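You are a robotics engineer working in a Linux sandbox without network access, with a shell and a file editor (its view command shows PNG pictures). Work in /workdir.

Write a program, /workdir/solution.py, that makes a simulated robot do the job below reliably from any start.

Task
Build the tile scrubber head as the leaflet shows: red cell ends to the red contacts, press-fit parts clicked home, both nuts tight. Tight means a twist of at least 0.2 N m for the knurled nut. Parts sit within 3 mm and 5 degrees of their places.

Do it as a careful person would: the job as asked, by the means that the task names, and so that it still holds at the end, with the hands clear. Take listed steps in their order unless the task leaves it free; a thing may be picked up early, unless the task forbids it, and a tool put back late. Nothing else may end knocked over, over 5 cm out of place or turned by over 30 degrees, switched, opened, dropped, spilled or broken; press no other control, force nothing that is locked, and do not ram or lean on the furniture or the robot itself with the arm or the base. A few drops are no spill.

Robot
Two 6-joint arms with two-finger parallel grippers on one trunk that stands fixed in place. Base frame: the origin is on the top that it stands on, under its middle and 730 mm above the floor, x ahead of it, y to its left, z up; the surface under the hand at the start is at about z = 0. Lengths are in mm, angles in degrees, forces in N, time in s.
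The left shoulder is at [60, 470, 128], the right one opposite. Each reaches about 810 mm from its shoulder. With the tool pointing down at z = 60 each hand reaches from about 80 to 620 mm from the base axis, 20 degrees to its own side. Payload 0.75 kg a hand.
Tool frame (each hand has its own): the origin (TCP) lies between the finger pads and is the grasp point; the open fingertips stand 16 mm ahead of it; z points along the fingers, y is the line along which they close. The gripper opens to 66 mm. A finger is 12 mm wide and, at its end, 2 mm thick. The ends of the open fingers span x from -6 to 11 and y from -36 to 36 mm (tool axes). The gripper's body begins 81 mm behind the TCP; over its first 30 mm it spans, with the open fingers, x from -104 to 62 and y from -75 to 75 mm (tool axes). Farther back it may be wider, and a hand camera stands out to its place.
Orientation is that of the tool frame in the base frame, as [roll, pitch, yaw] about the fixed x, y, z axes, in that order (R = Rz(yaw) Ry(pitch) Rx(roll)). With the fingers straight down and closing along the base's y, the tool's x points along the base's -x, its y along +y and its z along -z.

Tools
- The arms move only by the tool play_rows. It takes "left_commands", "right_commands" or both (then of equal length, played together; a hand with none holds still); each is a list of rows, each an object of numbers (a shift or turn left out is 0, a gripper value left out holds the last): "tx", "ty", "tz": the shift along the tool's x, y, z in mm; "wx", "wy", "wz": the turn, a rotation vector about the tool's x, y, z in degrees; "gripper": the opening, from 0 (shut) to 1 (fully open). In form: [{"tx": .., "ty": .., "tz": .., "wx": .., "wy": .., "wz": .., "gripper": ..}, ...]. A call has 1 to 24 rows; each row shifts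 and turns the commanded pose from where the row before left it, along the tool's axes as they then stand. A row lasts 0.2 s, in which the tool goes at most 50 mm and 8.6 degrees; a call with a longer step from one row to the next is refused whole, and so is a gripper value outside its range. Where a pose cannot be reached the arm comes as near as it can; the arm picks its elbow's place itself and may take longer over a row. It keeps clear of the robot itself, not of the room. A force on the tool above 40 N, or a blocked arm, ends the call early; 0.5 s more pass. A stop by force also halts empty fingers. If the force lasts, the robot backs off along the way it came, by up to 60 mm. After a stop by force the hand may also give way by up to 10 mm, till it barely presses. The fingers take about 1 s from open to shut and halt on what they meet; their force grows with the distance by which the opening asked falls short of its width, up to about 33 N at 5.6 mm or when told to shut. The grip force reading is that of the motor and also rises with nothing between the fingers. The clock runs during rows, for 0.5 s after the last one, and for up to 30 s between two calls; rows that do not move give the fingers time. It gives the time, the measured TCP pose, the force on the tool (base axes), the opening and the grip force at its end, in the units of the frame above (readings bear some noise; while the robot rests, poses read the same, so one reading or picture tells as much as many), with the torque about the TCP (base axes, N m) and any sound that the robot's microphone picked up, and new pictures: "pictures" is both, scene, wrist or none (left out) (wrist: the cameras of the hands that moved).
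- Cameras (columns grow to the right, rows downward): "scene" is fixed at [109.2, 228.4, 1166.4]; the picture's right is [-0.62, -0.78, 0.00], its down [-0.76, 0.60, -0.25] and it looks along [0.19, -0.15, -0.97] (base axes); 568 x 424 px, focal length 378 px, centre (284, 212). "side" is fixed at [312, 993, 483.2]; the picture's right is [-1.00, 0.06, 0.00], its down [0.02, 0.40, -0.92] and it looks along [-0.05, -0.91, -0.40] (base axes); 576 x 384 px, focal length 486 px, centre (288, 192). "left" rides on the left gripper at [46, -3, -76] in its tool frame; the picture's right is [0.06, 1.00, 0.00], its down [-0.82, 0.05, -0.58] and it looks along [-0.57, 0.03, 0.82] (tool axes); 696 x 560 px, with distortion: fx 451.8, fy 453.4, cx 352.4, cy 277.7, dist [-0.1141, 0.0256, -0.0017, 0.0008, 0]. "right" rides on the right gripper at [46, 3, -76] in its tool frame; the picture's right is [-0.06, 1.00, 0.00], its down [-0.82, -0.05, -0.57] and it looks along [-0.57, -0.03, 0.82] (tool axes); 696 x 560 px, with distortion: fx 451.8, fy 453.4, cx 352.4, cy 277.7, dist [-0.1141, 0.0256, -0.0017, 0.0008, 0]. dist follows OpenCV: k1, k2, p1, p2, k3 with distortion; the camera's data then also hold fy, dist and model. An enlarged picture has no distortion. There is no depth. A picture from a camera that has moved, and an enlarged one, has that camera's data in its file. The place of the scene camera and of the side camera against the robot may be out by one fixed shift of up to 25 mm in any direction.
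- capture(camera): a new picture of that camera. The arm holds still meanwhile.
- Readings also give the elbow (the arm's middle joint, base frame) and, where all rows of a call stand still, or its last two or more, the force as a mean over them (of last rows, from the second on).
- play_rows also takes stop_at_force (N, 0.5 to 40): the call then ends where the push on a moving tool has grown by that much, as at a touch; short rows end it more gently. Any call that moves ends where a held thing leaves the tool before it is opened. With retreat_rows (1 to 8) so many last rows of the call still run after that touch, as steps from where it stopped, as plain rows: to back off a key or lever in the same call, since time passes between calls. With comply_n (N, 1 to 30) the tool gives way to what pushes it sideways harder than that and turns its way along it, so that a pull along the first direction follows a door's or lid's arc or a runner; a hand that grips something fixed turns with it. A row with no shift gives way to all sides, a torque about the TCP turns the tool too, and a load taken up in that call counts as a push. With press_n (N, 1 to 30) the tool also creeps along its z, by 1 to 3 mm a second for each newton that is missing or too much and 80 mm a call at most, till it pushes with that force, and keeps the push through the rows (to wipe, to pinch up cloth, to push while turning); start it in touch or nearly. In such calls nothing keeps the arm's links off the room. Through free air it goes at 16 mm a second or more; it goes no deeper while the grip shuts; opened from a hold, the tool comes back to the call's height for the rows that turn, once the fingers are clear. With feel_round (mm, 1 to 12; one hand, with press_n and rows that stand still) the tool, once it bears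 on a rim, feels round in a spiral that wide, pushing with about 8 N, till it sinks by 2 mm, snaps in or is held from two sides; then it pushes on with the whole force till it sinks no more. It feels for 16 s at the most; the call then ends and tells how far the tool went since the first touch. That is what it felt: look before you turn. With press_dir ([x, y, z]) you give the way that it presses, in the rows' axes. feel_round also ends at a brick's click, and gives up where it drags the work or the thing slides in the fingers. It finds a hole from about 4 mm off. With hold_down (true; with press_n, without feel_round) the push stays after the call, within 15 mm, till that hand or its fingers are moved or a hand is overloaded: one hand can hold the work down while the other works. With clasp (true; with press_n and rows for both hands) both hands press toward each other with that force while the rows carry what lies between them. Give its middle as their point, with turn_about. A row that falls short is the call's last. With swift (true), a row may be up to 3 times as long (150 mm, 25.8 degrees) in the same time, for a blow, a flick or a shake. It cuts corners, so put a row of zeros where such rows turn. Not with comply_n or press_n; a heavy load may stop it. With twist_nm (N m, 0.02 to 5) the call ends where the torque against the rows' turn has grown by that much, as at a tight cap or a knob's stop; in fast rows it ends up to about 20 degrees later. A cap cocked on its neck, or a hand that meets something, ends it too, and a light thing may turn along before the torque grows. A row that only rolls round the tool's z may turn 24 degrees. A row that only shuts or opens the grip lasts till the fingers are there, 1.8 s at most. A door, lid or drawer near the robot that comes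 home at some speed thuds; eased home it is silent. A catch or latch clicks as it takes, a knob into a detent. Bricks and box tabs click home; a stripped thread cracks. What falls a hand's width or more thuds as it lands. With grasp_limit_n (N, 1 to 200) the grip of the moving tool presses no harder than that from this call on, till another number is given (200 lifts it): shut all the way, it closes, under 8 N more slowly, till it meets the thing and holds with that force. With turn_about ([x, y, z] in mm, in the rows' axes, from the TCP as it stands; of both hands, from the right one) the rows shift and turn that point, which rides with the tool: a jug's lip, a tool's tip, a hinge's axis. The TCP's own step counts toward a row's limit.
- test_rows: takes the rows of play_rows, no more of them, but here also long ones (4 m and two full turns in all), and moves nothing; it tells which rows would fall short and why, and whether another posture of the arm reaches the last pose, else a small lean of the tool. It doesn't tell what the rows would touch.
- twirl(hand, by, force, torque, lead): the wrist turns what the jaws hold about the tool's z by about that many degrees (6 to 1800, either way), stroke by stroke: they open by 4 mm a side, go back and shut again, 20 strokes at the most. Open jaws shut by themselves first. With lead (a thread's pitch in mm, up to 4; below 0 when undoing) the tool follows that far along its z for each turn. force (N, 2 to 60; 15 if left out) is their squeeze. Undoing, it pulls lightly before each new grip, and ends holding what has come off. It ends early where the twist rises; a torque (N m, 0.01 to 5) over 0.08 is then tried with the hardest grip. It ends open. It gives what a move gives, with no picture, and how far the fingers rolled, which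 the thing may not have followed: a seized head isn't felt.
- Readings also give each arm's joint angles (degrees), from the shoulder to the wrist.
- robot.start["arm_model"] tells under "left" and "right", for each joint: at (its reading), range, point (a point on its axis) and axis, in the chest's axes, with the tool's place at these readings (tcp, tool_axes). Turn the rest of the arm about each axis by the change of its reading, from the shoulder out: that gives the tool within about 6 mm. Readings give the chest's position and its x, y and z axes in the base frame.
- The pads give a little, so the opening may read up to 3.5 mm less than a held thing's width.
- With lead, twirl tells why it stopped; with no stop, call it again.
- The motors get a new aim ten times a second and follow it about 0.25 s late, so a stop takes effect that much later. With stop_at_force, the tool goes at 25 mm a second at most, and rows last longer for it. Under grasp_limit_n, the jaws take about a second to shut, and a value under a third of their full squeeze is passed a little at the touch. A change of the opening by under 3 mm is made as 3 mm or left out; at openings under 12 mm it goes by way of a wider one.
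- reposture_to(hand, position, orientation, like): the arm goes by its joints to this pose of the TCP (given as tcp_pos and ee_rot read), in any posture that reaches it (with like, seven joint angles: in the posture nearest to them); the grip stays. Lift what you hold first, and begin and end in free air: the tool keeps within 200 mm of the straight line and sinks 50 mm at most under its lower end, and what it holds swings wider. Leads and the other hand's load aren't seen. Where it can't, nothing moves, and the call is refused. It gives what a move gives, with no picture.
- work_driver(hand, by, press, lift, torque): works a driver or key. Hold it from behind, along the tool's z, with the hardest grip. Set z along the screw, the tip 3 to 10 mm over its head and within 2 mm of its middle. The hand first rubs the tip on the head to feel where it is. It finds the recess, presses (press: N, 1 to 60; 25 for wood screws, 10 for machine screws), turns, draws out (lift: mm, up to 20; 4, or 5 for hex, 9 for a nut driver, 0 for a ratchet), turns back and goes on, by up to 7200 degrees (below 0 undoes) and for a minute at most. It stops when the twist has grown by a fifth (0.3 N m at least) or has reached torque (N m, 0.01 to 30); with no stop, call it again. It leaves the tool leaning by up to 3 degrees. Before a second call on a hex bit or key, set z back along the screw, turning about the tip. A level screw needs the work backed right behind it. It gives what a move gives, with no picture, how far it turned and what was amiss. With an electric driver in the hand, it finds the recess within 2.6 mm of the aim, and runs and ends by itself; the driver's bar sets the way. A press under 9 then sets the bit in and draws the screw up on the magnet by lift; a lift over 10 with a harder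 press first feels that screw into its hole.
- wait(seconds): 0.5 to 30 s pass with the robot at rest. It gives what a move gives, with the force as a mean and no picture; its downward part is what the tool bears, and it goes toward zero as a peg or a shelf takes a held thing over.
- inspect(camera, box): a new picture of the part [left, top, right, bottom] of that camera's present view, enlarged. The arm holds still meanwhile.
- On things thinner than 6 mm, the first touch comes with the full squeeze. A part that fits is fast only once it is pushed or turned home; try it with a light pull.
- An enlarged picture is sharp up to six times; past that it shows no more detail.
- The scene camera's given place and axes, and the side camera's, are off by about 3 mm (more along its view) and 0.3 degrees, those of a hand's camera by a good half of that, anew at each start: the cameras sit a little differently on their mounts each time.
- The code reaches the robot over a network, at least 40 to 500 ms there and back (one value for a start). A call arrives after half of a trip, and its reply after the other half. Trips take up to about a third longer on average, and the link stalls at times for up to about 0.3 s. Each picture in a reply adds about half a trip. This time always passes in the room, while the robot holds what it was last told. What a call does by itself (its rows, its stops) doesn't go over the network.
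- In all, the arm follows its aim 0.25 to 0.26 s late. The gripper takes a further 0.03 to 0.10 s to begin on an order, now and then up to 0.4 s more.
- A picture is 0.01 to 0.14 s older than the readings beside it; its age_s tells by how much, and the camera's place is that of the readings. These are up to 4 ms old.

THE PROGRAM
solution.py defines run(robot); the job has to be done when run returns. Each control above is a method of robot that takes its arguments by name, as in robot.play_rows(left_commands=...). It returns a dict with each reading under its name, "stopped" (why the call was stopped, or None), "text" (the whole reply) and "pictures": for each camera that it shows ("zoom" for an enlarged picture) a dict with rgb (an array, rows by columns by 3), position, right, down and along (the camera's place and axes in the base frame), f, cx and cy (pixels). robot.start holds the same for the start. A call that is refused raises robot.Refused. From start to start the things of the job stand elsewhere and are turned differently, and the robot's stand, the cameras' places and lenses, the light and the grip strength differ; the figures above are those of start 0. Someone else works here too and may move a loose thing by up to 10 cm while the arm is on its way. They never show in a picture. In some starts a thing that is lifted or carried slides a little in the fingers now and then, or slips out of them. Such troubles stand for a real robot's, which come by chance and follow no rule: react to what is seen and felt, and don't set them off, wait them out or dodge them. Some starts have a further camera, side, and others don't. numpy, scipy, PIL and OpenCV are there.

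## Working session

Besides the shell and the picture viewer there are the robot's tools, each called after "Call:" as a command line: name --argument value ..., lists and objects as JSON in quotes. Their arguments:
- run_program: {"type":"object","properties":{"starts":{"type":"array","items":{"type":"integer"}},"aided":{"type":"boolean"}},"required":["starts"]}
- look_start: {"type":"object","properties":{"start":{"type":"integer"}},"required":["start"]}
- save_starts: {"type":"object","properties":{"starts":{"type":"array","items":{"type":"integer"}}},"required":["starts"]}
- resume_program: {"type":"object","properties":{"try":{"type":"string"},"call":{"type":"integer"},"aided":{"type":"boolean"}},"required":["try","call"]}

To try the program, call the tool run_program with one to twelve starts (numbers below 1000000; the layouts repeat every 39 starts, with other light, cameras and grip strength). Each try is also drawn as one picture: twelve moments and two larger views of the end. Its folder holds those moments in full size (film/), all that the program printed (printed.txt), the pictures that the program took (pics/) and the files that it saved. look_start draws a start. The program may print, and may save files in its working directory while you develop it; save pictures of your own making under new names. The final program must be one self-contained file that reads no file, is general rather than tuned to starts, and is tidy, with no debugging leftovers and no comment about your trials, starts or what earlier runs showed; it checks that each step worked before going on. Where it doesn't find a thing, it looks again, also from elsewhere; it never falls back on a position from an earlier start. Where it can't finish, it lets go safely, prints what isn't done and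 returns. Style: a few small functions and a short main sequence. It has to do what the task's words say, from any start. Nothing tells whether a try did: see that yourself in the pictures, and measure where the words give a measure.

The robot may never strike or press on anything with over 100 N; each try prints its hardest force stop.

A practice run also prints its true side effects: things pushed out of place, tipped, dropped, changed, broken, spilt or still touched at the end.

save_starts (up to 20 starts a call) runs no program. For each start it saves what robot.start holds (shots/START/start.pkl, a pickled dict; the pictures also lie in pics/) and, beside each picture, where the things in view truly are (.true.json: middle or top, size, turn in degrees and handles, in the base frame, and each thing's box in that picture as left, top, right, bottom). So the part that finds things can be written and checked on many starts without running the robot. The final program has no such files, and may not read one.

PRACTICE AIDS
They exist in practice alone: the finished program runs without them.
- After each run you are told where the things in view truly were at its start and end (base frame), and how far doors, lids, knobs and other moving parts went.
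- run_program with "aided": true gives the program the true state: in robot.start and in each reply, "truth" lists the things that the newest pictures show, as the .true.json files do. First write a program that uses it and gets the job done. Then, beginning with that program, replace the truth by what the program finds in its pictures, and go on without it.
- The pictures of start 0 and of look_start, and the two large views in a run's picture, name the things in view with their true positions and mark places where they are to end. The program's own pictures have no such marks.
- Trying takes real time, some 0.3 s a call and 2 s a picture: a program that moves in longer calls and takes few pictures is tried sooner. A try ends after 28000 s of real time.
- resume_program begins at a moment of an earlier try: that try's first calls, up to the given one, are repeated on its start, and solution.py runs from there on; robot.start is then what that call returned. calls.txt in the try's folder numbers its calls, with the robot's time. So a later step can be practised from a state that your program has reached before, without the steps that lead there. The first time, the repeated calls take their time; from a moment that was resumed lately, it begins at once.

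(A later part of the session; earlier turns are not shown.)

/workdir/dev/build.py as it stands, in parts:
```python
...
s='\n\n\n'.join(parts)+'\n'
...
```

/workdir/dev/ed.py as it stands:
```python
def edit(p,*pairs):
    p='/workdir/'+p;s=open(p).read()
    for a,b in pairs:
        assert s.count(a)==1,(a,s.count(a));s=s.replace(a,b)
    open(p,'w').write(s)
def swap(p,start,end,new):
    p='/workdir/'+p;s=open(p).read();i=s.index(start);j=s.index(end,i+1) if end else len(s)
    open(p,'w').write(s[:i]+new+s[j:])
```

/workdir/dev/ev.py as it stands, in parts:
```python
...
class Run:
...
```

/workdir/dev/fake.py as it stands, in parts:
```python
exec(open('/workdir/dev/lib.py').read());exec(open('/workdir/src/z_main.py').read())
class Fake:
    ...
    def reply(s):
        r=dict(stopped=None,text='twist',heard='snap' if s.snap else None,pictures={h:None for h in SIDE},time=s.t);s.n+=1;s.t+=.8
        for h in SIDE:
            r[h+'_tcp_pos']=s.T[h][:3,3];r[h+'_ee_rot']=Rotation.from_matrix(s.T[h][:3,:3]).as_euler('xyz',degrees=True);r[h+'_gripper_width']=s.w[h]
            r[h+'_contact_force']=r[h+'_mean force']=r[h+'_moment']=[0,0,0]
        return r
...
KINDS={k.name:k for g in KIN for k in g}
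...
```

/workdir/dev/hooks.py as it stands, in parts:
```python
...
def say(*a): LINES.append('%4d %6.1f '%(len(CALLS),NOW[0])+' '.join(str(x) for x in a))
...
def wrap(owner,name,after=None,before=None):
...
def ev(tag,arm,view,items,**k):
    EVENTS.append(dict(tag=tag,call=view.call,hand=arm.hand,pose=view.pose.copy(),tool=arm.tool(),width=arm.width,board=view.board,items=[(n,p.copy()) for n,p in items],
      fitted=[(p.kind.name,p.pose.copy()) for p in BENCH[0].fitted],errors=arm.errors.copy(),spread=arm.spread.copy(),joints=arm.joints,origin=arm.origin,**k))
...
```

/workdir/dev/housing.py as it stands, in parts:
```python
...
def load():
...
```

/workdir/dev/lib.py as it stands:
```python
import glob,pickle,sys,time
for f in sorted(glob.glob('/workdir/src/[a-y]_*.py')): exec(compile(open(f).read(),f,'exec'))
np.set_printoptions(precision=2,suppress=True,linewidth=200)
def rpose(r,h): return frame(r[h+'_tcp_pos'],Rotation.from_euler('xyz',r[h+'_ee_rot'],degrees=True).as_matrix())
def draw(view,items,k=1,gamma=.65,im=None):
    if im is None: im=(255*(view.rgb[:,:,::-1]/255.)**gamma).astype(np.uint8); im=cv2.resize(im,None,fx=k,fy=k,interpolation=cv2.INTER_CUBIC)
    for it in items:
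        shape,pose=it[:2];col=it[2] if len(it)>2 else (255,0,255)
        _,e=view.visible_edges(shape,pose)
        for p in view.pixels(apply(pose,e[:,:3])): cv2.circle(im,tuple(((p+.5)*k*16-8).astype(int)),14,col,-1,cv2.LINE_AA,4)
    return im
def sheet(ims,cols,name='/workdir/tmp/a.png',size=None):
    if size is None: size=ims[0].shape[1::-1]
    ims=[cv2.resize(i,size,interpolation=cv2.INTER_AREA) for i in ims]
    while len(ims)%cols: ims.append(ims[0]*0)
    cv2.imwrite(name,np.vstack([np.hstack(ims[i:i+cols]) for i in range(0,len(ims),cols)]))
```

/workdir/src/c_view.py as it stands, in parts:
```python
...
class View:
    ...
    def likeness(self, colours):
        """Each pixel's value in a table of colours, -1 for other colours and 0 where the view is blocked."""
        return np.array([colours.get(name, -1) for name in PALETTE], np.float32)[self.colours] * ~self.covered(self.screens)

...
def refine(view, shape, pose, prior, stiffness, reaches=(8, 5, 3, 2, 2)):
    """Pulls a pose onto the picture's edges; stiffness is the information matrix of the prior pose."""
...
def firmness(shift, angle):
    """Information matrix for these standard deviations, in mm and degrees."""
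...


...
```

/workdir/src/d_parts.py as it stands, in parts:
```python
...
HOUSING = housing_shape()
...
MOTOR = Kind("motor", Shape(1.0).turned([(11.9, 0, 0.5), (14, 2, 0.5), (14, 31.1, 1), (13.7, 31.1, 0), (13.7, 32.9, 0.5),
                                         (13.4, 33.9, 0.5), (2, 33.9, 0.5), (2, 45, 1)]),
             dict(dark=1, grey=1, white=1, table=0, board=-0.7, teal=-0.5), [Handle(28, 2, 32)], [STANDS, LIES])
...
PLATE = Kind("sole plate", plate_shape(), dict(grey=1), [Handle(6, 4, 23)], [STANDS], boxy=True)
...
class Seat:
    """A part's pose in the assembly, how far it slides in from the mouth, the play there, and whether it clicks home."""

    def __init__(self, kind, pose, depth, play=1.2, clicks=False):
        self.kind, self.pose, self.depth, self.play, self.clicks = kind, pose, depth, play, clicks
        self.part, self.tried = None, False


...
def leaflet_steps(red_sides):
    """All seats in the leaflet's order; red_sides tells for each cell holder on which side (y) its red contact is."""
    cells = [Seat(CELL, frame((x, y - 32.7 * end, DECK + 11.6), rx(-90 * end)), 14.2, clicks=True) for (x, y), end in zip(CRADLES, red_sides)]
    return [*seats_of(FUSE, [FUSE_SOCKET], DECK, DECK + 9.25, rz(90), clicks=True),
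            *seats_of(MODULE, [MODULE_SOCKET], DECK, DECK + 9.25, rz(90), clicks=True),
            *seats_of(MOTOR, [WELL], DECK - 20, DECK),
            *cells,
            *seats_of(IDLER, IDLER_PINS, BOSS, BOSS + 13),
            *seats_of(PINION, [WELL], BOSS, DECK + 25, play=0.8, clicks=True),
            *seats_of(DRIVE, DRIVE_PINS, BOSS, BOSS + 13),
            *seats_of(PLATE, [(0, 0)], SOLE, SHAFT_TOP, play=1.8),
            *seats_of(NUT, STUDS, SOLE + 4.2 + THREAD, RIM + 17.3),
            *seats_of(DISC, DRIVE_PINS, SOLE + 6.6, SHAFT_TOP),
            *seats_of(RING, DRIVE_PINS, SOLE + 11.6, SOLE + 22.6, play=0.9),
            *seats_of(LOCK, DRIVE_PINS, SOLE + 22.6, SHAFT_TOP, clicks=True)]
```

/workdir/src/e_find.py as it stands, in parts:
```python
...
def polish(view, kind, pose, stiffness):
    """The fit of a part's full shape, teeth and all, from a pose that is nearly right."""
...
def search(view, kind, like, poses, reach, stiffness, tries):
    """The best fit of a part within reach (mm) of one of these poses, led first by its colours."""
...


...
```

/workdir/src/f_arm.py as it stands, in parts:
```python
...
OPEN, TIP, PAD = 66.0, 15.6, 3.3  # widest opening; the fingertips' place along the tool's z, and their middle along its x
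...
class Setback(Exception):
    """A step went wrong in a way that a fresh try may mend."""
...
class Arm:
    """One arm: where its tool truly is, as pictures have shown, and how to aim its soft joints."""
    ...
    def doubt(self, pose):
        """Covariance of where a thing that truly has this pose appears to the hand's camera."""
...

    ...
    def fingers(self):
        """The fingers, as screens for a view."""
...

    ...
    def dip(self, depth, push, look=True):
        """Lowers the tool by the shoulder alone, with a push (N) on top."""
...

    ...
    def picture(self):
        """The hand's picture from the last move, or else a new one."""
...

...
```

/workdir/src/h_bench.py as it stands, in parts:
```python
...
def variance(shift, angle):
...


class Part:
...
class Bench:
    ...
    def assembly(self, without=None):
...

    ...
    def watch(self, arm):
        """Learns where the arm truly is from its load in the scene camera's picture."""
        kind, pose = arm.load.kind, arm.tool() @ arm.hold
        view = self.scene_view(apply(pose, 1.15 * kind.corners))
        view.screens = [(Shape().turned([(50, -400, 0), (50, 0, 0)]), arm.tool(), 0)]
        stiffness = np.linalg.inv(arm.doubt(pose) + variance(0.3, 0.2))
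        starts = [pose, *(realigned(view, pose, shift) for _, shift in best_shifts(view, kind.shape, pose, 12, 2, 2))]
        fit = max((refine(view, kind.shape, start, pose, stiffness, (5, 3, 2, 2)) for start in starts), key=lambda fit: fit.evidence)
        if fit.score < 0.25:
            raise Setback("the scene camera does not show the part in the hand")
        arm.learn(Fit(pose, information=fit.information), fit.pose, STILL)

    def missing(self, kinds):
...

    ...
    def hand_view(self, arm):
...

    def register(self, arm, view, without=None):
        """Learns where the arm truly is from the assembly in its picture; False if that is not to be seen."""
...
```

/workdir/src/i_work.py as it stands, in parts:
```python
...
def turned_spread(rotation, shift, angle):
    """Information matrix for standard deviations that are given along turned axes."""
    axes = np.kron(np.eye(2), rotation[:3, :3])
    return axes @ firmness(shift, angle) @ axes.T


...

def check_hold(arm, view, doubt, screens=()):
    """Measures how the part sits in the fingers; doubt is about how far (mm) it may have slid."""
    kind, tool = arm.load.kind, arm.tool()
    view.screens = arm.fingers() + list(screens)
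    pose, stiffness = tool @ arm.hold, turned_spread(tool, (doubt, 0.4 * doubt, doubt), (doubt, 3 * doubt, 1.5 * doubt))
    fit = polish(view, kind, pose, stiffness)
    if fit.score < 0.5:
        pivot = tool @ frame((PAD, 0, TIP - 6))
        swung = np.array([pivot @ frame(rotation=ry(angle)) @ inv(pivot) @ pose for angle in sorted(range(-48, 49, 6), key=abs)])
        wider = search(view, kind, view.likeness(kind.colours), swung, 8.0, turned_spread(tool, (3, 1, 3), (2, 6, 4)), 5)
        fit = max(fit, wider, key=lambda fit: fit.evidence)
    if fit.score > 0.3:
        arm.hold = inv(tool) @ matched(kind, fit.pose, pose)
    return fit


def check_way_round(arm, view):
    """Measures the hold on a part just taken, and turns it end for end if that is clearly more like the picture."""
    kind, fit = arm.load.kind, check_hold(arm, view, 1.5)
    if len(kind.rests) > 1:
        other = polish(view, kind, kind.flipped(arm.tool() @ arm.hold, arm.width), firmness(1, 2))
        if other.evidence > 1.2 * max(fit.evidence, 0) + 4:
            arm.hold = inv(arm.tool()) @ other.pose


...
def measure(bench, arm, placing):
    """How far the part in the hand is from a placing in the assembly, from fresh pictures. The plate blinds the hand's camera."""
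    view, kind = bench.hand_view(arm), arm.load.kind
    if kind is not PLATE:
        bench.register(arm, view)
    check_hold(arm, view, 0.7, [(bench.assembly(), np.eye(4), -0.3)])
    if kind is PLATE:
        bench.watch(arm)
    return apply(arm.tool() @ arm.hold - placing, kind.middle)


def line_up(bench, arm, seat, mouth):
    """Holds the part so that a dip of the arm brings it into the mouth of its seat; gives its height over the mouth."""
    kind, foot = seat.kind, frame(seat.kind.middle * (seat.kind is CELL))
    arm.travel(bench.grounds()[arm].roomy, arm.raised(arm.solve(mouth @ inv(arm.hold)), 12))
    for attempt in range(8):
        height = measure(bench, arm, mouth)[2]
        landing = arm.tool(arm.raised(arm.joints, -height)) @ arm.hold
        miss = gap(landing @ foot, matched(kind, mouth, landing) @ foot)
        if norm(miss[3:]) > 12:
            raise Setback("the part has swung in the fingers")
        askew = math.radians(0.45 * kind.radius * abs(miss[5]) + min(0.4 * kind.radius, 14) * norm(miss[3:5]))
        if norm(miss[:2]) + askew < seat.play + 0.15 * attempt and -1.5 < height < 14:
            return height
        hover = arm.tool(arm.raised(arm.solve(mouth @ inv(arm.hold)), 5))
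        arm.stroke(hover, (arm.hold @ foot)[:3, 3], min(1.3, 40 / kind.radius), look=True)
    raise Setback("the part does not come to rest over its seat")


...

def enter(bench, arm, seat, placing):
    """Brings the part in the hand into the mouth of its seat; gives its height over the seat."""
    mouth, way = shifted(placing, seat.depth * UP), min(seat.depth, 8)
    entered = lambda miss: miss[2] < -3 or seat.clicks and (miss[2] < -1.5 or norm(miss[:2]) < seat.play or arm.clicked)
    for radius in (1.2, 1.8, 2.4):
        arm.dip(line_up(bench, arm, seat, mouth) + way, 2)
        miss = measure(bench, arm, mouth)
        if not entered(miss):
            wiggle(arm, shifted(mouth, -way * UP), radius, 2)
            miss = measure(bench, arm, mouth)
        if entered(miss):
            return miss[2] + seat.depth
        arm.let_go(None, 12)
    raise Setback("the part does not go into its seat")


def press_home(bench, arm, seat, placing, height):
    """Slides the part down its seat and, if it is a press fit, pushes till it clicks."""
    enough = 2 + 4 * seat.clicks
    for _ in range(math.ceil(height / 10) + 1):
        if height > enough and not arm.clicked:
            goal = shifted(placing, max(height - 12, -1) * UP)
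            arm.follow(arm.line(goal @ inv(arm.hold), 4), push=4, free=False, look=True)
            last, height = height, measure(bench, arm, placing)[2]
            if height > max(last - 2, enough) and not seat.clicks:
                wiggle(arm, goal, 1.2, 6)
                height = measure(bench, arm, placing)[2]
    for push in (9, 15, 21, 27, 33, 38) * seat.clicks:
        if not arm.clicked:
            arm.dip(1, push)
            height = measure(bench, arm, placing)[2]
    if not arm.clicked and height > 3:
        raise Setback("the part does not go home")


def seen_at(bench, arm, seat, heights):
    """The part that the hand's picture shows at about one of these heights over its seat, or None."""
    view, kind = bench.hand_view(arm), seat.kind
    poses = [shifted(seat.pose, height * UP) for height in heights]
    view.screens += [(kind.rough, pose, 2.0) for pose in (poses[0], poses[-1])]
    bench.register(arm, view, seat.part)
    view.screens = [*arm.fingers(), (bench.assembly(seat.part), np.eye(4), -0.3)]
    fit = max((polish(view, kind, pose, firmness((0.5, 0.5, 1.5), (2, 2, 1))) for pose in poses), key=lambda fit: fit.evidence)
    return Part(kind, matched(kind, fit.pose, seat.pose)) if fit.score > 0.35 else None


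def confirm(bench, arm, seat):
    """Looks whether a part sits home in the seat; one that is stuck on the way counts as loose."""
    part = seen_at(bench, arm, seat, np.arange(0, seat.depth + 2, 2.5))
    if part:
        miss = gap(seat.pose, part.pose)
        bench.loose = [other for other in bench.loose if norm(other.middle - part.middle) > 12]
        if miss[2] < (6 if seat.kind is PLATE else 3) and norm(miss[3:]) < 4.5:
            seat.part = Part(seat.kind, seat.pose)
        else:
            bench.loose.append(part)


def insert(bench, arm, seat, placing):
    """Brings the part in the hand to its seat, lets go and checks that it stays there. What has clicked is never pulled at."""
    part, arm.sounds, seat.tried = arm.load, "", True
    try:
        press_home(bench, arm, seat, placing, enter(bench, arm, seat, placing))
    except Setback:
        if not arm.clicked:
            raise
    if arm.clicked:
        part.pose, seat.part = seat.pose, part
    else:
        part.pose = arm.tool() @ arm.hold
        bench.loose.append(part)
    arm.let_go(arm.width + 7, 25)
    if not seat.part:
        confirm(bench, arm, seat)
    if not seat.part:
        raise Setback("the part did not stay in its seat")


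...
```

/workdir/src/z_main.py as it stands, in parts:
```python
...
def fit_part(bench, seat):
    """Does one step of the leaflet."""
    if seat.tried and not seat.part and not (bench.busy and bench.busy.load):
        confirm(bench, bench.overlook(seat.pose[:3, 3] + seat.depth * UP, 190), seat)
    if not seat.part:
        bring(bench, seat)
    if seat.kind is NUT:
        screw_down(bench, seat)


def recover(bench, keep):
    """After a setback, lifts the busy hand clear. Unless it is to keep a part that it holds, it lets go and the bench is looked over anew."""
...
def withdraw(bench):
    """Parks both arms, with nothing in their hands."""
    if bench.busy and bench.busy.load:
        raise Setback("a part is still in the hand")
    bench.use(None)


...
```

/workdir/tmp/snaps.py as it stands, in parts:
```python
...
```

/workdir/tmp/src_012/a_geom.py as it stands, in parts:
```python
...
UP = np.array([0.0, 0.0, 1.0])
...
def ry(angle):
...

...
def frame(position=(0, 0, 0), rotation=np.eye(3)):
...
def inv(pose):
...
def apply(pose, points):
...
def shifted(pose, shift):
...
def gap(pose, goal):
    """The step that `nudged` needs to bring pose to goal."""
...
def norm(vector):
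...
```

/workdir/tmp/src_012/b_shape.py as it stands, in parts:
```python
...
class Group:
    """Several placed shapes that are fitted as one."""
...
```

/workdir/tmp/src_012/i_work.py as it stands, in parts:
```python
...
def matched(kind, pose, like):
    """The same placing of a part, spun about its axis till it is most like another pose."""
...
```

```bash
cd /workdir; cp -r src tmp/src_013; python3 - <<'E'
exec(open('/workdir/dev/ed.py').read())
swap('src/i_work.py','def check_hold(','def check_way_round(','''def clearer(fit, other):
    """Whether a fit is clearly more like the picture than another."""
    return fit.evidence > 1.2 * max(other.evidence, 0) + 4


def check_hold(arm, view, doubt, screens=()):
    """Measures how the part sits in the fingers; doubt is about how far (mm) it may have slid. It swings most readily about the pinch."""
    kind, tool = arm.load.kind, arm.tool()
    view.screens = arm.fingers() + list(screens)
    pose, pinch = tool @ arm.hold, tool @ frame((PAD, 0, TIP - 6))
    swung = np.array([pinch @ frame(rotation=ry(angle)) @ inv(pinch) @ pose for angle in sorted(range(-48, 49, 6), key=abs)])
    swing = gap(pose, swung[1]) / 2
    spread = turned_spread(tool, (1, 0.4, 1), (1, 1.5, 1.5)) + np.outer(swing, swing)
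    fit = polish(view, kind, pose, np.linalg.inv(spread * doubt ** 2))
    if fit.score < 0.5 or kind.radius < 40:
        wider = search(view, kind, view.likeness(kind.colours), swung, 8.0, np.linalg.inv(turned_spread(tool, (3, 1, 3), (2, 6, 4))), 5)
        fit = wider if clearer(wider, fit) else fit
    if fit.score > 0.3:
        arm.hold = inv(tool) @ matched(kind, fit.pose, pose)
    return fit


''')
edit('src/i_work.py',
('''    """Information matrix for standard deviations that are given along turned axes."""
    axes = np.kron(np.eye(2), rotation[:3, :3])
    return axes @ firmness(shift, angle) @ axes.T''','''    """Covariance for standard deviations that are given along turned axes."""
    axes = np.kron(np.eye(2), rotation[:3, :3])
    return axes @ variance(shift, angle) @ axes.T'''),
('if other.evidence > 1.2 * max(fit.evidence, 0) + 4:','if clearer(other, fit):'),
('''        bench.watch(arm)
    return apply(arm.tool() @ arm.hold - placing, kind.middle)''','''        bench.watch(arm)
    pose = arm.tool() @ arm.hold
    if norm(gap(pose, matched(kind, placing, pose))[3:]) > 11:
        raise Setback("the part has swung in the fingers")
    return apply(pose - placing, kind.middle)'''),
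('''        if norm(miss[3:]) > 12:
            raise Setback("the part has swung in the fingers")
''',''),
('''    entered = lambda miss: miss[2] < -3 or seat.clicks and (miss[2] < -1.5 or norm(miss[:2]) < seat.play or arm.clicked)
''',''),
('''def enter(bench''','''def entered(arm, seat, miss):
    """Whether a part that is this far from the mouth of its seat has found its way in. A press fit stops soon after."""
    if seat.clicks:
        return arm.clicked or miss[2] < -1.5 or norm(miss[:2]) < seat.play
    return miss[2] < -3 and (norm(miss[:2]) < 1.3 or miss[2] < 0.5 - min(seat.depth, 8))


def enter(bench'''),
('if not entered(miss):','if not entered(arm, seat, miss):'),('if entered(miss):','if entered(arm, seat, miss):'),
('    enough = 2 + 4 * seat.clicks\n','    enough = 6 if seat.clicks else seat.slack - 1\n'),
('for push in (9, 15, 21, 27, 33, 38) * seat.clicks:','for push in ((9, 15, 21, 27, 40) if seat.tries < 3 else (9, 18, 48)) * seat.clicks:'),
('    if not arm.clicked and height > 3:\n','    if not arm.clicked and (seat.clicks or height > seat.slack):\n'),
('''    part, arm.sounds, seat.tried = arm.load, "", True
''','''    part, arm.sounds = arm.load, ""
    seat.tries += 1
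'''),
('if miss[2] < (6 if seat.kind is PLATE else 3) and','if miss[2] < seat.slack and'),
)
swap('src/i_work.py','def seen_at(','def confirm(','''def seen_at(bench, arm, seat, heights):
    """The part that the hand's picture shows at about one of these heights over its seat; None if it shows what the part would hide."""
    view, kind, rest, place = bench.hand_view(arm), seat.kind, bench.assembly(seat.part), np.eye(4)
    poses, shown = [shifted(seat.pose, height * UP) for height in heights], []
    view.screens += [(kind.rough, pose, 2.0) for pose in (poses[0], poses[-1])]
    bench.register(arm, view, seat.part)
    view.screens = [*arm.fingers(), (rest, place, -0.3)]
    fit = max((polish(view, kind, pose, firmness((0.5, 0.5, 1.5), (2, 2, 1))) for pose in poses), key=lambda fit: fit.evidence)
    for screens in ([], [(kind.rough, fit.pose, 0)]):
        view.screens = arm.fingers() + screens
        shown.append(max(refine(view, rest, place, place, firmness(0.3, 0.1), (2,)).evidence, 0))
    return Part(kind, matched(kind, fit.pose, seat.pose)) if fit.score > 0.35 and fit.evidence > shown[0] - shown[1] else None


''')
edit('src/d_parts.py',
('''    """A part's pose in the assembly, how far it slides in from the mouth, the play there, and whether it clicks home."""

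    def __init__(self, kind, pose, depth, play=1.2, clicks=False):
        self.kind, self.pose, self.depth, self.play, self.clicks = kind, pose, depth, play, clicks
        self.part, self.tried = None, False''','''    """A part's pose in the assembly, its way in from the mouth, the play there, how high it may seem when home, and whether it clicks."""

    def __init__(self, kind, pose, depth, play=1.2, slack=3, clicks=False):
        self.kind, self.pose, self.depth, self.play, self.slack, self.clicks = kind, pose, depth, play, slack, clicks
        self.part, self.tries = None, 0'''),
('play=1.8)','play=1.8, slack=6)'))
edit('src/h_bench.py',
('stiffness = np.linalg.inv(arm.doubt(pose) + variance(0.3, 0.2))','stiffness = np.linalg.inv(arm.doubt(pose) + variance(0.3, 0.2)) + firmness((99, 99, 0.05), (0.05, 0.05, 99))'),
('''"""Learns where the arm truly is from its load in the scene camera's picture."""''','''"""Learns where the arm truly is from its load in the scene camera's picture, which tells little of heights."""'''))
edit('src/z_main.py',
('''    if seat.tried and not seat.part and not (bench.busy and bench.busy.load):
''','''    inside = bench.missing([seat.kind]) or any(part.kind is seat.kind and part.in_housing for part in bench.loose)
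    if seat.tries and inside and not seat.part and not (bench.busy and bench.busy.load):
'''),
('''        raise Setback("a part is still in the hand")
''','''        recover(bench, keep=False)
'''))
E
grep -n "tried" src/*.py dev/hooks.py dev/fake.py; sed -n '/^def watch/,/^    def missing/p;/    def watch/,/    def missing/p' src/h_bench.py | head -20; cat dev/build.py | head -40
```

```text
    def watch(self, arm):
        """Learns where the arm truly is from its load in the scene camera's picture, which tells little of heights."""
        kind, pose = arm.load.kind, arm.tool() @ arm.hold
        view = self.scene_view(apply(pose, 1.15 * kind.corners))
        view.screens = [(Shape().turned([(50, -400, 0), (50, 0, 0)]), arm.tool(), 0)]
        stiffness = np.linalg.inv(arm.doubt(pose) + variance(0.3, 0.2)) + firmness((99, 99, 0.05), (0.05, 0.05, 99))
        starts = [pose, *(realigned(view, pose, shift) for _, shift in best_shifts(view, kind.shape, pose, 12, 2, 2))]
        fit = max((refine(view, kind.shape, start, pose, stiffness, (5, 3, 2, 2)) for start in starts), key=lambda fit: fit.evidence)
        if fit.score < 0.25:
            raise Setback("the scene camera does not show the part in the hand")
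        arm.learn(Fit(pose, information=fit.information), fit.pose, STILL)

    def missing(self, kinds):
"""build.py [final] | build.py "{start:[seat indices]}" [extra.py]"""
import glob,sys,pickle,numpy as np
parts=[open(f).read().strip('\n') for f in sorted(glob.glob('/workdir/src/[a-z]_*.py'))]
s='\n\n\n'.join(parts)+'\n'
if sys.argv[1]!='final':
    keys={}
    for f in glob.glob('/workdir/shots/*/start.pkl'):
        r=pickle.load(open(f,'rb'));keys[int(f.split('/')[-2])]=[float(x) for x in np.r_[r['left_tcp_pos'],r['right_tcp_pos'],r['pictures']['scene']['position']]]
    plan=eval(sys.argv[1])
    s+='\nKEYS=%r\nPLAN=%r\nKEEP_GOING=%r;TRIES=%d\n'%({k:v for k,v in keys.items() if k in plan},plan,bool(plan),3 if plan else 6)+open('/workdir/dev/hooks.py').read()
    for f in sys.argv[2:]: s+='\n'+open(f).read()
compile(s,'solution.py','exec');open('/workdir/solution.py','w').write(s);print(len(s.splitlines()),'lines')
```

```bash
cd /workdir; cat > dev/x_press.py <<'E'
def _trial(r,c,bench,arm,seat,placing,height):
    if bench.seats.index(seat) in (2,5,8) and not arm.clicked:
        try:
            for push in (12,20,27,32)[:4 if seat.kind is MOTOR else 3]:
                if not arm.clicked: arm.dip(0.5,push);say('  TRIAL',seat.kind.name,push,arm.reply[arm.hand+'_contact_force'])
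        except Setback: say('  TRIAL stopped')
        measure(bench,arm,placing)
wrap(G,'press_home',_trial)
E
python3 dev/build.py "{}" dev/x_press.py; head -30 dev/fake.py | cut -c1-160; cat > tmp/seent.py <<'E'
__name__='x'
exec(open('/workdir/dev/ev.py').read())
class FA:
    def __init__(s,e): s.e=e;s.width=e['width'];s.load=None
    def tool(s): return s.e['tool']
    fingers=Arm.fingers
class FB:
    def __init__(s,R,e,n,p): s.R,s.e,s.n,s.p=R,e,n,p
    def hand_view(s,a): return s.R.view(s.e)
    def register(s,*a): pass
    def assembly(s,w=None): return Group([(HOUSING,np.eye(4))]+[(KINDS[m].core,q) for m,q in s.e['fitted'] if not(m==s.n and norm(q[:2,3]-s.p[:2,3])<5)])
for name in ('013:0','013:1','013:13','013:9'):
    R=Run(name);out=[]
    for e in R.events:
        if e['tag']=='seated':
            n,p=e['items'][0]
            if n=='knurled nut' and e['call']>113: continue
            seat=Seat(KINDS[n],e['seat'],20);out.append('%d %s %s'%(e['call'],n[-5:],seen_at(FB(R,e,n,p),FA(e),seat,np.arange(0,8,2.5)-3*(n=='knurled nut')) is not None))
    print(name,' | '.join(out))
R=Run('013:13')
for e in [e for e in R.events if e['tag']=='hold'][::9]:
    a=FA(e);n,p=e['items'][0];a.load=Part(KINDS[n],p);a.hold=inv(e['tool'])@e['prior'];f=check_hold(a,R.view(e),.7);print(e['call'],n,'%.2f %.2f'%(f.score,e['score']),gap(p,e['tool']@a.hold).round(1))
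E
python3 tmp/seent.py 2>&1 | cut -c1-400
```

```text
2121 lines
exec(open('/workdir/dev/lib.py').read());exec(open('/workdir/src/z_main.py').read())
class Fake:
    def __init__(s,start):
        s.start=start;s.T={h:rpose(start,h) for h in SIDE};s.w={h:66. for h in SIDE};s.t=0;s.n=0;s.catch=10;s.snap=0;s.worst=99;s.turned=0
    def reply(s):
        r=dict(stopped=None,text='twist',heard='snap' if s.snap else None,pictures={h:None for h in SIDE},time=s.t);s.n+=1;s.t+=.8
        for h in SIDE:
            r[h+'_tcp_pos']=s.T[h][:3,3];r[h+'_ee_rot']=Rotation.from_matrix(s.T[h][:3,:3]).as_euler('xyz',degrees=True);r[h+'_gripper_width']=s.w[h]
            r[h+'_contact_force']=r[h+'_mean force']=r[h+'_moment']=[0,0,0]
        return r
    def play_rows(s,**k):
        for h in SIDE:
            assert len(k.get(h+'_commands',[]))<=24
            for r in k.get(h+'_commands',[]):
                t=np.array([r.get(a,0) for a in ('tx','ty','tz')]);w=np.array([r.get(a,0) for a in ('wx','wy','wz')])
                assert norm(t)<=50 and norm(w)<=(8.6 if norm(t) or norm(w[:2]) else 24)
                s.T[h]=s.T[h]@frame(t,turn(w));s.t+=.2
                if 'twist_nm' in k:
                    s.turned+=w[2]
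                    if s.turned>2500: return dict(s.reply(),stopped='the torque grew')
                if 'gripper' in r: s.w[h]=66*r['gripper'] or s.catch
                q=inverse(h,s.T[h]);e=forward(h,q)
                if norm(gap(e[0],s.T[h]))>.01 or (q<LOWEST-8).any() or (q>HIGHEST+6).any(): print('   RANGE',h,q)
                if e[1][2][1]-B.origin[1]<-560 if B.origin is not None else 0: print('   ELBOW',e[1][2])
        return s.reply()
    def reposture_to(s,hand,position,orientation,like): s.T[hand]=frame(position,Rotation.from_euler('xyz',orientation,degrees=True).as_matrix());return s.reply
    def twirl(s,**k): return s.reply()
LAGS=LAGS*0;SPRING=SPRING*1e3
KINDS={k.name:k for g in KIN for k in g}
def survey(b):
013:0 56  gear True | 70  gear True | 99 plate True | 110 d nut True | 112 d nut True | 167  disc True | 184  ring True
013:1 41  gear True | 58  gear True | 99 plate False | 108 d nut True | 110 d nut True | 113 d nut True | 201  disc False | 217  disc False | 229  disc False | 245  disc False | 258  disc False | 287  ring False | 303  ring False | 314  ring False | 331  ring False | 347  ring True
013:13 67 motor False | 81 motor True | 126  gear True | 146  gear True | 236 plate False
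013:9 138 motor False | 152 motor True | 178  gear True | 190  gear True
34 motor 0.61 0.62 [-0.1 -0.3  0.1  0.  -0.  -0.4]
44 motor 0.52 0.52 [ 1.1 -0.2 -0.2 -0.3 -2.1  0. ]
108 pinion 0.61 0.62 [ 0. -0.  0. -0. -0.  0.]
124 drive gear 0.61 0.61 [ 0. -0. -0.  0. -0. -0.]
143 drive gear 0.56 0.56 [ 0.  0. -0.  0.  0.  0.]
179 sole plate 0.52 0.53 [-0.1  0.1  0.1  0.1 -0.1  0.1]
198 sole plate 0.64 0.64 [ 0.  0. -0. -0.  0.  0.]
218 sole plate 0.71 0.71 [ 0.  0. -0. -0. -0.  0.]
275 sole plate 0.68 0.68 [ 0. -0.  0.  0. -0.  0.]
```

```bash
cd /workdir
timeout 500 python3 dev/fake.py 7 2>&1 | tail -4 | cut -c1-200
```

```text
  pick brush lock tilt 0 at [137. 266.   8.]: left w21 tooltilt 30 inhand 30 q [  18.   52.   48.   27.   94. -118.] cost 6.5
     -> seat tooltilt 30 [60. 48. 41. -0. 61.  0.] t=873 cpu 23
  SETBACK brush lock the part does not go home
 end t=931 calls 360 cpu 24
```

```bash
cd /workdir; sed -n 30,70p dev/fake.py | cut -c1-200; timeout 500 python3 dev/fake.py 7 2>&1 | grep -E "SETBACK|RANGE|ELBOW|Error" | cut -c1-200 | head
```

```text
def survey(b):
    b.use(None)
    d=pickle.load(open(f'/workdir/tmp/survey{S}.pkl','rb'));b.origin=d[-1];b.leaflet=LEAFLET,d.pop(0)
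    for a in b.arms: a.origin=b.origin
    if not b.seats: b.loose=[Part(KINDS[n],p) for n,p in d[:-1]];b.seats=leaflet_steps([-1,-1])
class V:
    screens=[]
    def commonest_tone(s,p): return 0
Bench.survey=survey;Bench.hand_view=lambda b,a:(a.picture(),V())[1];Bench.register=lambda b,a,v,w=None:True
Bench.sight=lambda b,a,p,thorough:(a.picture(),True)[1];Bench.spot_parts=lambda *a:None;Bench.find=lambda *a:None;Bench.watch=lambda *a:None
def check_hold(arm,view,doubt,screens=()): return Fit(arm.tool()@arm.hold,1)
def check_way_round(arm,view): pass
def seen_at(b,a,seat,heights):
    a.picture();return Part(seat.kind,shifted(seat.pose,-min(THREAD,b.robot.turned/360)*UP*(seat.kind is NUT)))
_ins=insert
def insert(b,*a): b.robot.turned=0;return _ins(b,*a)
_ap=approach
def approach(b,p,r):
    a,t,w=_ap(b,p,r);b.robot.catch=w-1
    h=inv(p.pose)@t
    print('  pick %s tilt %.0f at %s: %s w%.0f tooltilt %.0f inhand %.0f q'%(p.kind.name,tilt_of(p.pose),p.middle.round(),a.hand,w,180-tilt_of(t),180-tilt_of(h)),a.solve(t).round(),'cost %.1f'%r.pick(
_pl=Route.place
def place(r,a):
    p,f=_pl(r,a);t=p@inv(a.hold);print('     ->','seat' if f else 'stage tilt %.0f'%tilt_of(p),'tooltilt %.0f'%(180-tilt_of(t)),a.solve(t).round(),'t=%.0f cpu %.0f'%(a.robot.t,time.process_time()-T0))
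Route.place=place
for S in map(int,sys.argv[1:]):
    print('START',S);T0=time.process_time()
    L=pickle.load(open(f'/workdir/runs/010_start{S}/log.pkl','rb'));R=Fake(L['start']);B=Bench(R)
    B.survey()
    for a in B.arms: B.calibrate(a)
    for seat in B.seats:
        try:
            fit_part(B,seat)
            if S in (0,1):
                p=seat.pose[:3,3]+seat.depth*UP;a=B.overlook(p,190);print('   outlook %s %.0f tilt %.0f'%(seat.kind.name,norm(apply(a.tool()@a.mount,190*UP)-p),180-tilt_of(a.tool()@a.mount)))
            if seat.kind is NUT: print('   nut',B.busy.hand,'tilt %.0f'%(180-tilt_of(B.busy.tool(astride(B.busy,seat,0,0)))),'t=%.0f'%R.t)
        except (Setback,ValueError) as e:
            print('  SETBACK',seat.kind.name,e)
            for a in B.arms: a.load=None
    for p in OUTLOOKS:
        a=B.overlook(p,280);d=norm(apply(a.tool()@a.mount,280*UP)-p)
  SETBACK fuse the part does not go home
  SETBACK control module the part does not go home
  SETBACK cell the part does not go home
  SETBACK cell the part does not go home
  SETBACK pinion the part does not go home
  SETBACK brush lock the part does not go home
  SETBACK brush lock the part does not go home
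```

```bash
cd /workdir; python3 - <<'E'
s=open('dev/fake.py').read()
s=s.replace("_ap=approach","_ph=press_home\ndef press_home(b,a,seat,*x): a.sounds+='snap'*seat.clicks;return _ph(b,a,seat,*x)\n_ap=approach")
open('dev/fake.py','w').write(s)
E
timeout 500 python3 dev/fake.py 8 2>&1 | grep -E "SETBACK|RANGE|ELBOW|Error|end" | cut -c1-200 | head; python3 dev/build.py "{}" dev/x_press.py
```

```text
 end t=819 calls 300 cpu 22
2121 lines
```

Call:
run_program --starts '[7,8,10,11,12,13,14,15,16,17,18,19]' --aided true

```text
start 7: the program ran to its end; ended at 436 s after 123 calls; force stops 1, the hardest at 40 N; side effects: none; picture: runs/014_start7/film.png
truly, at the start (base frame, mm): sole plate middle [253.0, 317.0, 29.0], turned -164.0 degrees; idler gear middle [315.0, 138.0, 25.0], turned 15.0 degrees; drive gear middle [455.0, 145.0, 42.0], turned 72.0 degrees; driving disc middle [325.0, -260.0, 25.0], turned -90.0 degrees; brush ring middle [475.0, -260.0, 32.0], turned -90.0 degrees; idler gear middle [455.0, 358.0, 25.0], turned -90.0 degrees; drive gear middle [543.0, 425.0, 34.0], turned -171.0 degrees; driving disc middle [261.0, -440.0, 25.0], turned -22.0 degrees; brush ring middle [530.0, -413.0, 32.0], turned 77.0 degrees; motor middle [499.0, 281.0, 31.0], turned -126.0 degrees; pinion middle [413.0, 376.0, 25.0], turned -13.0 degrees; control module middle [535.0, -96.0, 30.0], turned -173.0 degrees; fuse middle [525.0, 25.0, 30.0], turned -90.0 degrees; battery cell middle [272.0, 15.0, 30.0], turned -90.0 degrees; knurled nut middle [222.0, 137.0, 13.0], turned -90.0 degrees; brush lock middle [532.0, 135.0, 25.0], turned -90.0 degrees
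truly, at the end (base frame, mm): sole plate middle [253.0, 317.0, 29.0], turned -164.0 degrees; idler gear middle [315.0, 138.0, 25.0], turned 15.0 degrees; drive gear middle [455.0, 145.0, 42.0], turned 72.0 degrees; driving disc middle [325.0, -260.0, 25.0], turned -90.0 degrees; brush ring middle [475.0, -260.0, 32.0], turned -90.0 degrees; idler gear middle [455.0, 358.0, 25.0], turned -90.0 degrees; drive gear middle [542.0, 425.0, 34.0], turned -171.0 degrees; driving disc middle [261.0, -440.0, 25.0], turned -22.0 degrees; brush ring middle [530.0, -413.0, 32.0], turned 77.0 degrees; motor middle [498.0, 279.0, 31.0], turned -122.0 degrees; pinion middle [413.0, 376.0, 25.0], turned -13.0 degrees; control module middle [535.0, -96.0, 30.0], turned -173.0 degrees; fuse middle [499.0, -22.0, 27.0], turned -44.0 degrees; battery cell middle [272.0, 15.0, 30.0], turned -89.0 degrees; knurled nut middle [222.0, 137.0, 13.0], turned -90.0 degrees; brush lock middle [532.0, 135.0, 25.0], turned -90.0 degrees
Setback: stopped in row 2 (left hand): the force on the tool passed its limit at 40 N (the readings are from after the stop); the commanded pose is now the measured one
Setback: the part has swung in the fingers
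Setback: the part does not come to rest over its seat
Setback: the part does not come to rest over its seat
Setback: the part has moved
Setback: no hand can take the part where it lies
Not done: fuse, control module, motor, cell, cell, idler gear, idler gear, pinion, drive gear, drive gear, sole plate, knurled nut, knurled nut, driving disc, driving disc, brush ring, brush ring, brush lock, brush lock

start 8: the program ran to its end; ended at 960 s after 317 calls; force stops 12, the hardest at 40 N; side effects: sc nut is still touched; picture: runs/014_start8/film.png
truly, at the start (base frame, mm): sole plate middle [269.0, 325.0, 29.0], turned 54.0 degrees; idler gear middle [481.0, 333.0, 25.0], turned 37.0 degrees; drive gear middle [458.0, 180.0, 42.0], turned -90.0 degrees; driving disc middle [325.0, -210.0, 25.0], turned -90.0 degrees; brush ring middle [475.0, -210.0, 32.0], turned -90.0 degrees; idler gear middle [514.0, 443.0, 25.0], turned 161.0 degrees; drive gear middle [458.0, 263.0, 42.0], turned -90.0 degrees; driving disc middle [226.0, -377.0, 23.0], turned -74.0 degrees; brush ring middle [429.0, -455.0, 29.0], turned -84.0 degrees; motor middle [543.0, 355.0, 31.0], turned -152.0 degrees; pinion middle [453.0, 402.0, 25.0], turned -33.0 degrees; control module middle [540.0, -88.0, 30.0], turned -49.0 degrees; fuse middle [525.0, 75.0, 30.0], turned -90.0 degrees; battery cell middle [272.0, 65.0, 30.0], turned -90.0 degrees; knurled nut middle [255.0, 144.0, 24.0], turned -104.0 degrees; brush lock middle [532.0, 185.0, 25.0], turned -90.0 degrees
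truly, at the end (base frame, mm): sole plate middle [359.0, -2.0, 125.0], turned -96.0 degrees; idler gear middle [355.0, 20.0, 108.0], turned 125.0 degrees; drive gear middle [365.0, 58.0, 130.0], turned 128.0 degrees; driving disc middle [325.0, -210.0, 25.0], turned -90.0 degrees; brush ring middle [475.0, -210.0, 32.0], turned -90.0 degrees; idler gear middle [351.0, -16.0, 104.0], turned 100.0 degrees; drive gear middle [353.0, -60.0, 114.0], turned -139.0 degrees; driving disc middle [225.0, -377.0, 23.0], turned -74.0 degrees; brush ring middle [429.0, -456.0, 29.0], turned -84.0 degrees; motor middle [371.0, 22.0, 79.0], turned 147.0 degrees; pinion middle [380.0, 18.0, 98.0], turned -166.0 degrees; control module middle [383.0, -53.0, 73.0], turned -96.0 degrees; fuse middle [398.0, 79.0, 90.0], turned -95.0 degrees; knurled nut middle [255.0, 144.0, 24.0], turned -104.0 degrees; brush lock middle [532.0, 185.0, 25.0], turned -90.0 degrees; battery cell middle [304.0, -48.0, 107.0], turned -97.0 degrees
Setback: the part has moved
Setback: the nut is not on its stud
Setback: stopped in row 8 (right hand): the force on the tool passed its limit at 40 N (the readings are from after the stop); the commanded pose is now the measured one
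Setback: stopped in row 5 (right hand): the force on the tool passed its limit at 40 N (the readings are from after the stop); the commanded pose is now the measured one
Setback: stopped in row 11 (right hand): the force on the tool passed its limit at 40 N (the readings are from after the stop); the commanded pose is now the measured one
Setback: stopped in row 7 (right hand): the force on the tool passed its limit at 40 N (the readings are from after the stop); the commanded pose is now the measured one
Setback: stopped in row 9 (right hand): the force on the tool passed its limit at 40 N (the readings are from after the stop); the commanded pose is now the measured one
Setback: stopped in row 11 (right hand): the force on the tool passed its limit at 40 N (the readings are from after the stop); the commanded pose is now the measured one
Setback: stopped in row 9 (right hand): the force on the tool passed its limit at 40 N (the readings are from after the stop); the commanded pose is now the measured one
Setback: stopped in row 9 (right hand): the force on the tool passed its limit at 40 N (the readings are from after the stop); the commanded pose is now the measured one
Setback: stopped in row 10 (right hand): the force on the tool passed its limit at 40 N (the readings are from after the stop); the commanded pose is now the measured one
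Setback: stopped in row 7 (right hand): the force on the tool passed its limit at 40 N (the readings are from after the stop); the commanded pose is now the measured one
Setback: stopped in row 9 (right hand): the force on the tool passed its limit at 40 N (the readings are from after the stop); the commanded pose is now the measured one
Not done: knurled nut, knurled nut, driving disc, driving disc, brush ring, brush ring, brush lock, brush lock

start 10: the program ran to its end; ended at 1179 s after 423 calls; force stops 12, the hardest at 40 N; side effects: sc shell tipped; sc nut is still touched; sc control does not stay where it was left; sc cell does not stay where it was left; sc fuse does not stay where it was left; sc plate does not stay where it was left; picture: runs/014_start10/film.png
truly, at the start (base frame, mm): sole plate middle [272.0, 312.0, 29.0], turned 59.0 degrees; idler gear middle [455.0, 290.0, 25.0], turned -90.0 degrees; drive gear middle [458.0, 130.0, 42.0], turned -90.0 degrees; driving disc middle [325.0, -260.0, 25.0], turned -90.0 degrees; brush ring middle [475.0, -260.0, 32.0], turned -90.0 degrees; idler gear middle [455.0, 358.0, 25.0], turned -90.0 degrees; drive gear middle [458.0, 213.0, 42.0], turned -90.0 degrees; driving disc middle [311.0, -442.0, 25.0], turned -31.0 degrees; brush ring middle [556.0, -440.0, 32.0], turned -171.0 degrees; motor middle [505.0, 320.0, 31.0], turned 141.0 degrees; pinion middle [495.0, 374.0, 25.0], turned 176.0 degrees; control module middle [537.0, -78.0, 30.0], turned -2.0 degrees; fuse middle [356.0, 112.0, 24.0], turned -112.0 degrees; battery cell middle [272.0, 15.0, 30.0], turned -90.0 degrees; knurled nut middle [245.0, 139.0, 24.0], turned -39.0 degrees; brush lock middle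 [532.0, 135.0, 25.0], turned -90.0 degrees
truly, at the end (base frame, mm): sole plate middle [374.0, -48.0, 144.0], turned -87.0 degrees; idler gear middle [361.0, -33.0, 128.0], turned -121.0 degrees; drive gear middle [370.0, 11.0, 140.0], turned -38.0 degrees; driving disc middle [325.0, -260.0, 25.0], turned -90.0 degrees; brush ring middle [475.0, -260.0, 32.0], turned -90.0 degrees; idler gear middle [362.0, -69.0, 129.0], turned 158.0 degrees; drive gear middle [376.0, -109.0, 144.0], turned 69.0 degrees; driving disc middle [311.0, -442.0, 25.0], turned -31.0 degrees; brush ring middle [556.0, -440.0, 32.0], turned -171.0 degrees; motor middle [366.0, -33.0, 95.0], turned -95.0 degrees; pinion middle [380.0, -32.0, 110.0], turned 170.0 degrees; control module middle [389.0, -106.0, 93.0], turned -87.0 degrees; fuse middle [383.0, 27.0, 90.0], turned 93.0 degrees; battery cell middle [321.0, 3.0, 150.0], turned -89.0 degrees; knurled nut middle [245.0, 139.0, 24.0], turned -39.0 degrees; brush lock middle [532.0, 135.0, 25.0], turned -90.0 degrees
Setback: the part has moved
Setback: the part does not go home
Setback: the part has swung in the fingers
Setback: the part did not stay in its seat
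Setback: the part did not stay in its seat
Setback: the nut is not on its stud
Setback: stopped in row 8 (right hand): the force on the tool passed its limit at 40 N (the readings are from after the stop); the commanded pose is now the measured one
Setback: stopped in row 4 (right hand): the force on the tool passed its limit at 40 N (the readings are from after the stop); the commanded pose is now the measured one
Setback: stopped in row 4 (right hand): the force on the tool passed its limit at 40 N (the readings are from after the stop); the commanded pose is now the measured one
Setback: stopped in row 10 (right hand): the force on the tool passed its limit at 40 N (the readings are from after the stop); the commanded pose is now the measured one
Setback: stopped in row 10 (right hand): the force on the tool passed its limit at 40 N (the readings are from after the stop); the commanded pose is now the measured one
Setback: stopped in row 10 (right hand): the force on the tool passed its limit at 40 N (the readings are from after the stop); the commanded pose is now the measured one
Setback: stopped in row 10 (right hand): the force on the tool passed its limit at 40 N (the readings are from after the stop); the commanded pose is now the measured one
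Setback: stopped in row 10 (right hand): the force on the tool passed its limit at 40 N (the readings are from after the stop); the commanded pose is now the measured one
Setback: stopped in row 12 (right hand): the force on the tool passed its limit at 40 N (the readings are from after the stop); the commanded pose is now the measured one
Setback: stopped in row 10 (right hand): the force on the tool passed its limit at 40 N (the readings are from after the stop); the commanded pose is now the measured one
Not done: knurled nut, knurled nut, driving disc, driving disc, brush ring, brush ring, brush lock, brush lock

start 11: the program ran to its end; ended at 1595 s after 558 calls; force stops 3, the hardest at 40 N; side effects: none; picture: runs/014_start11/film.png
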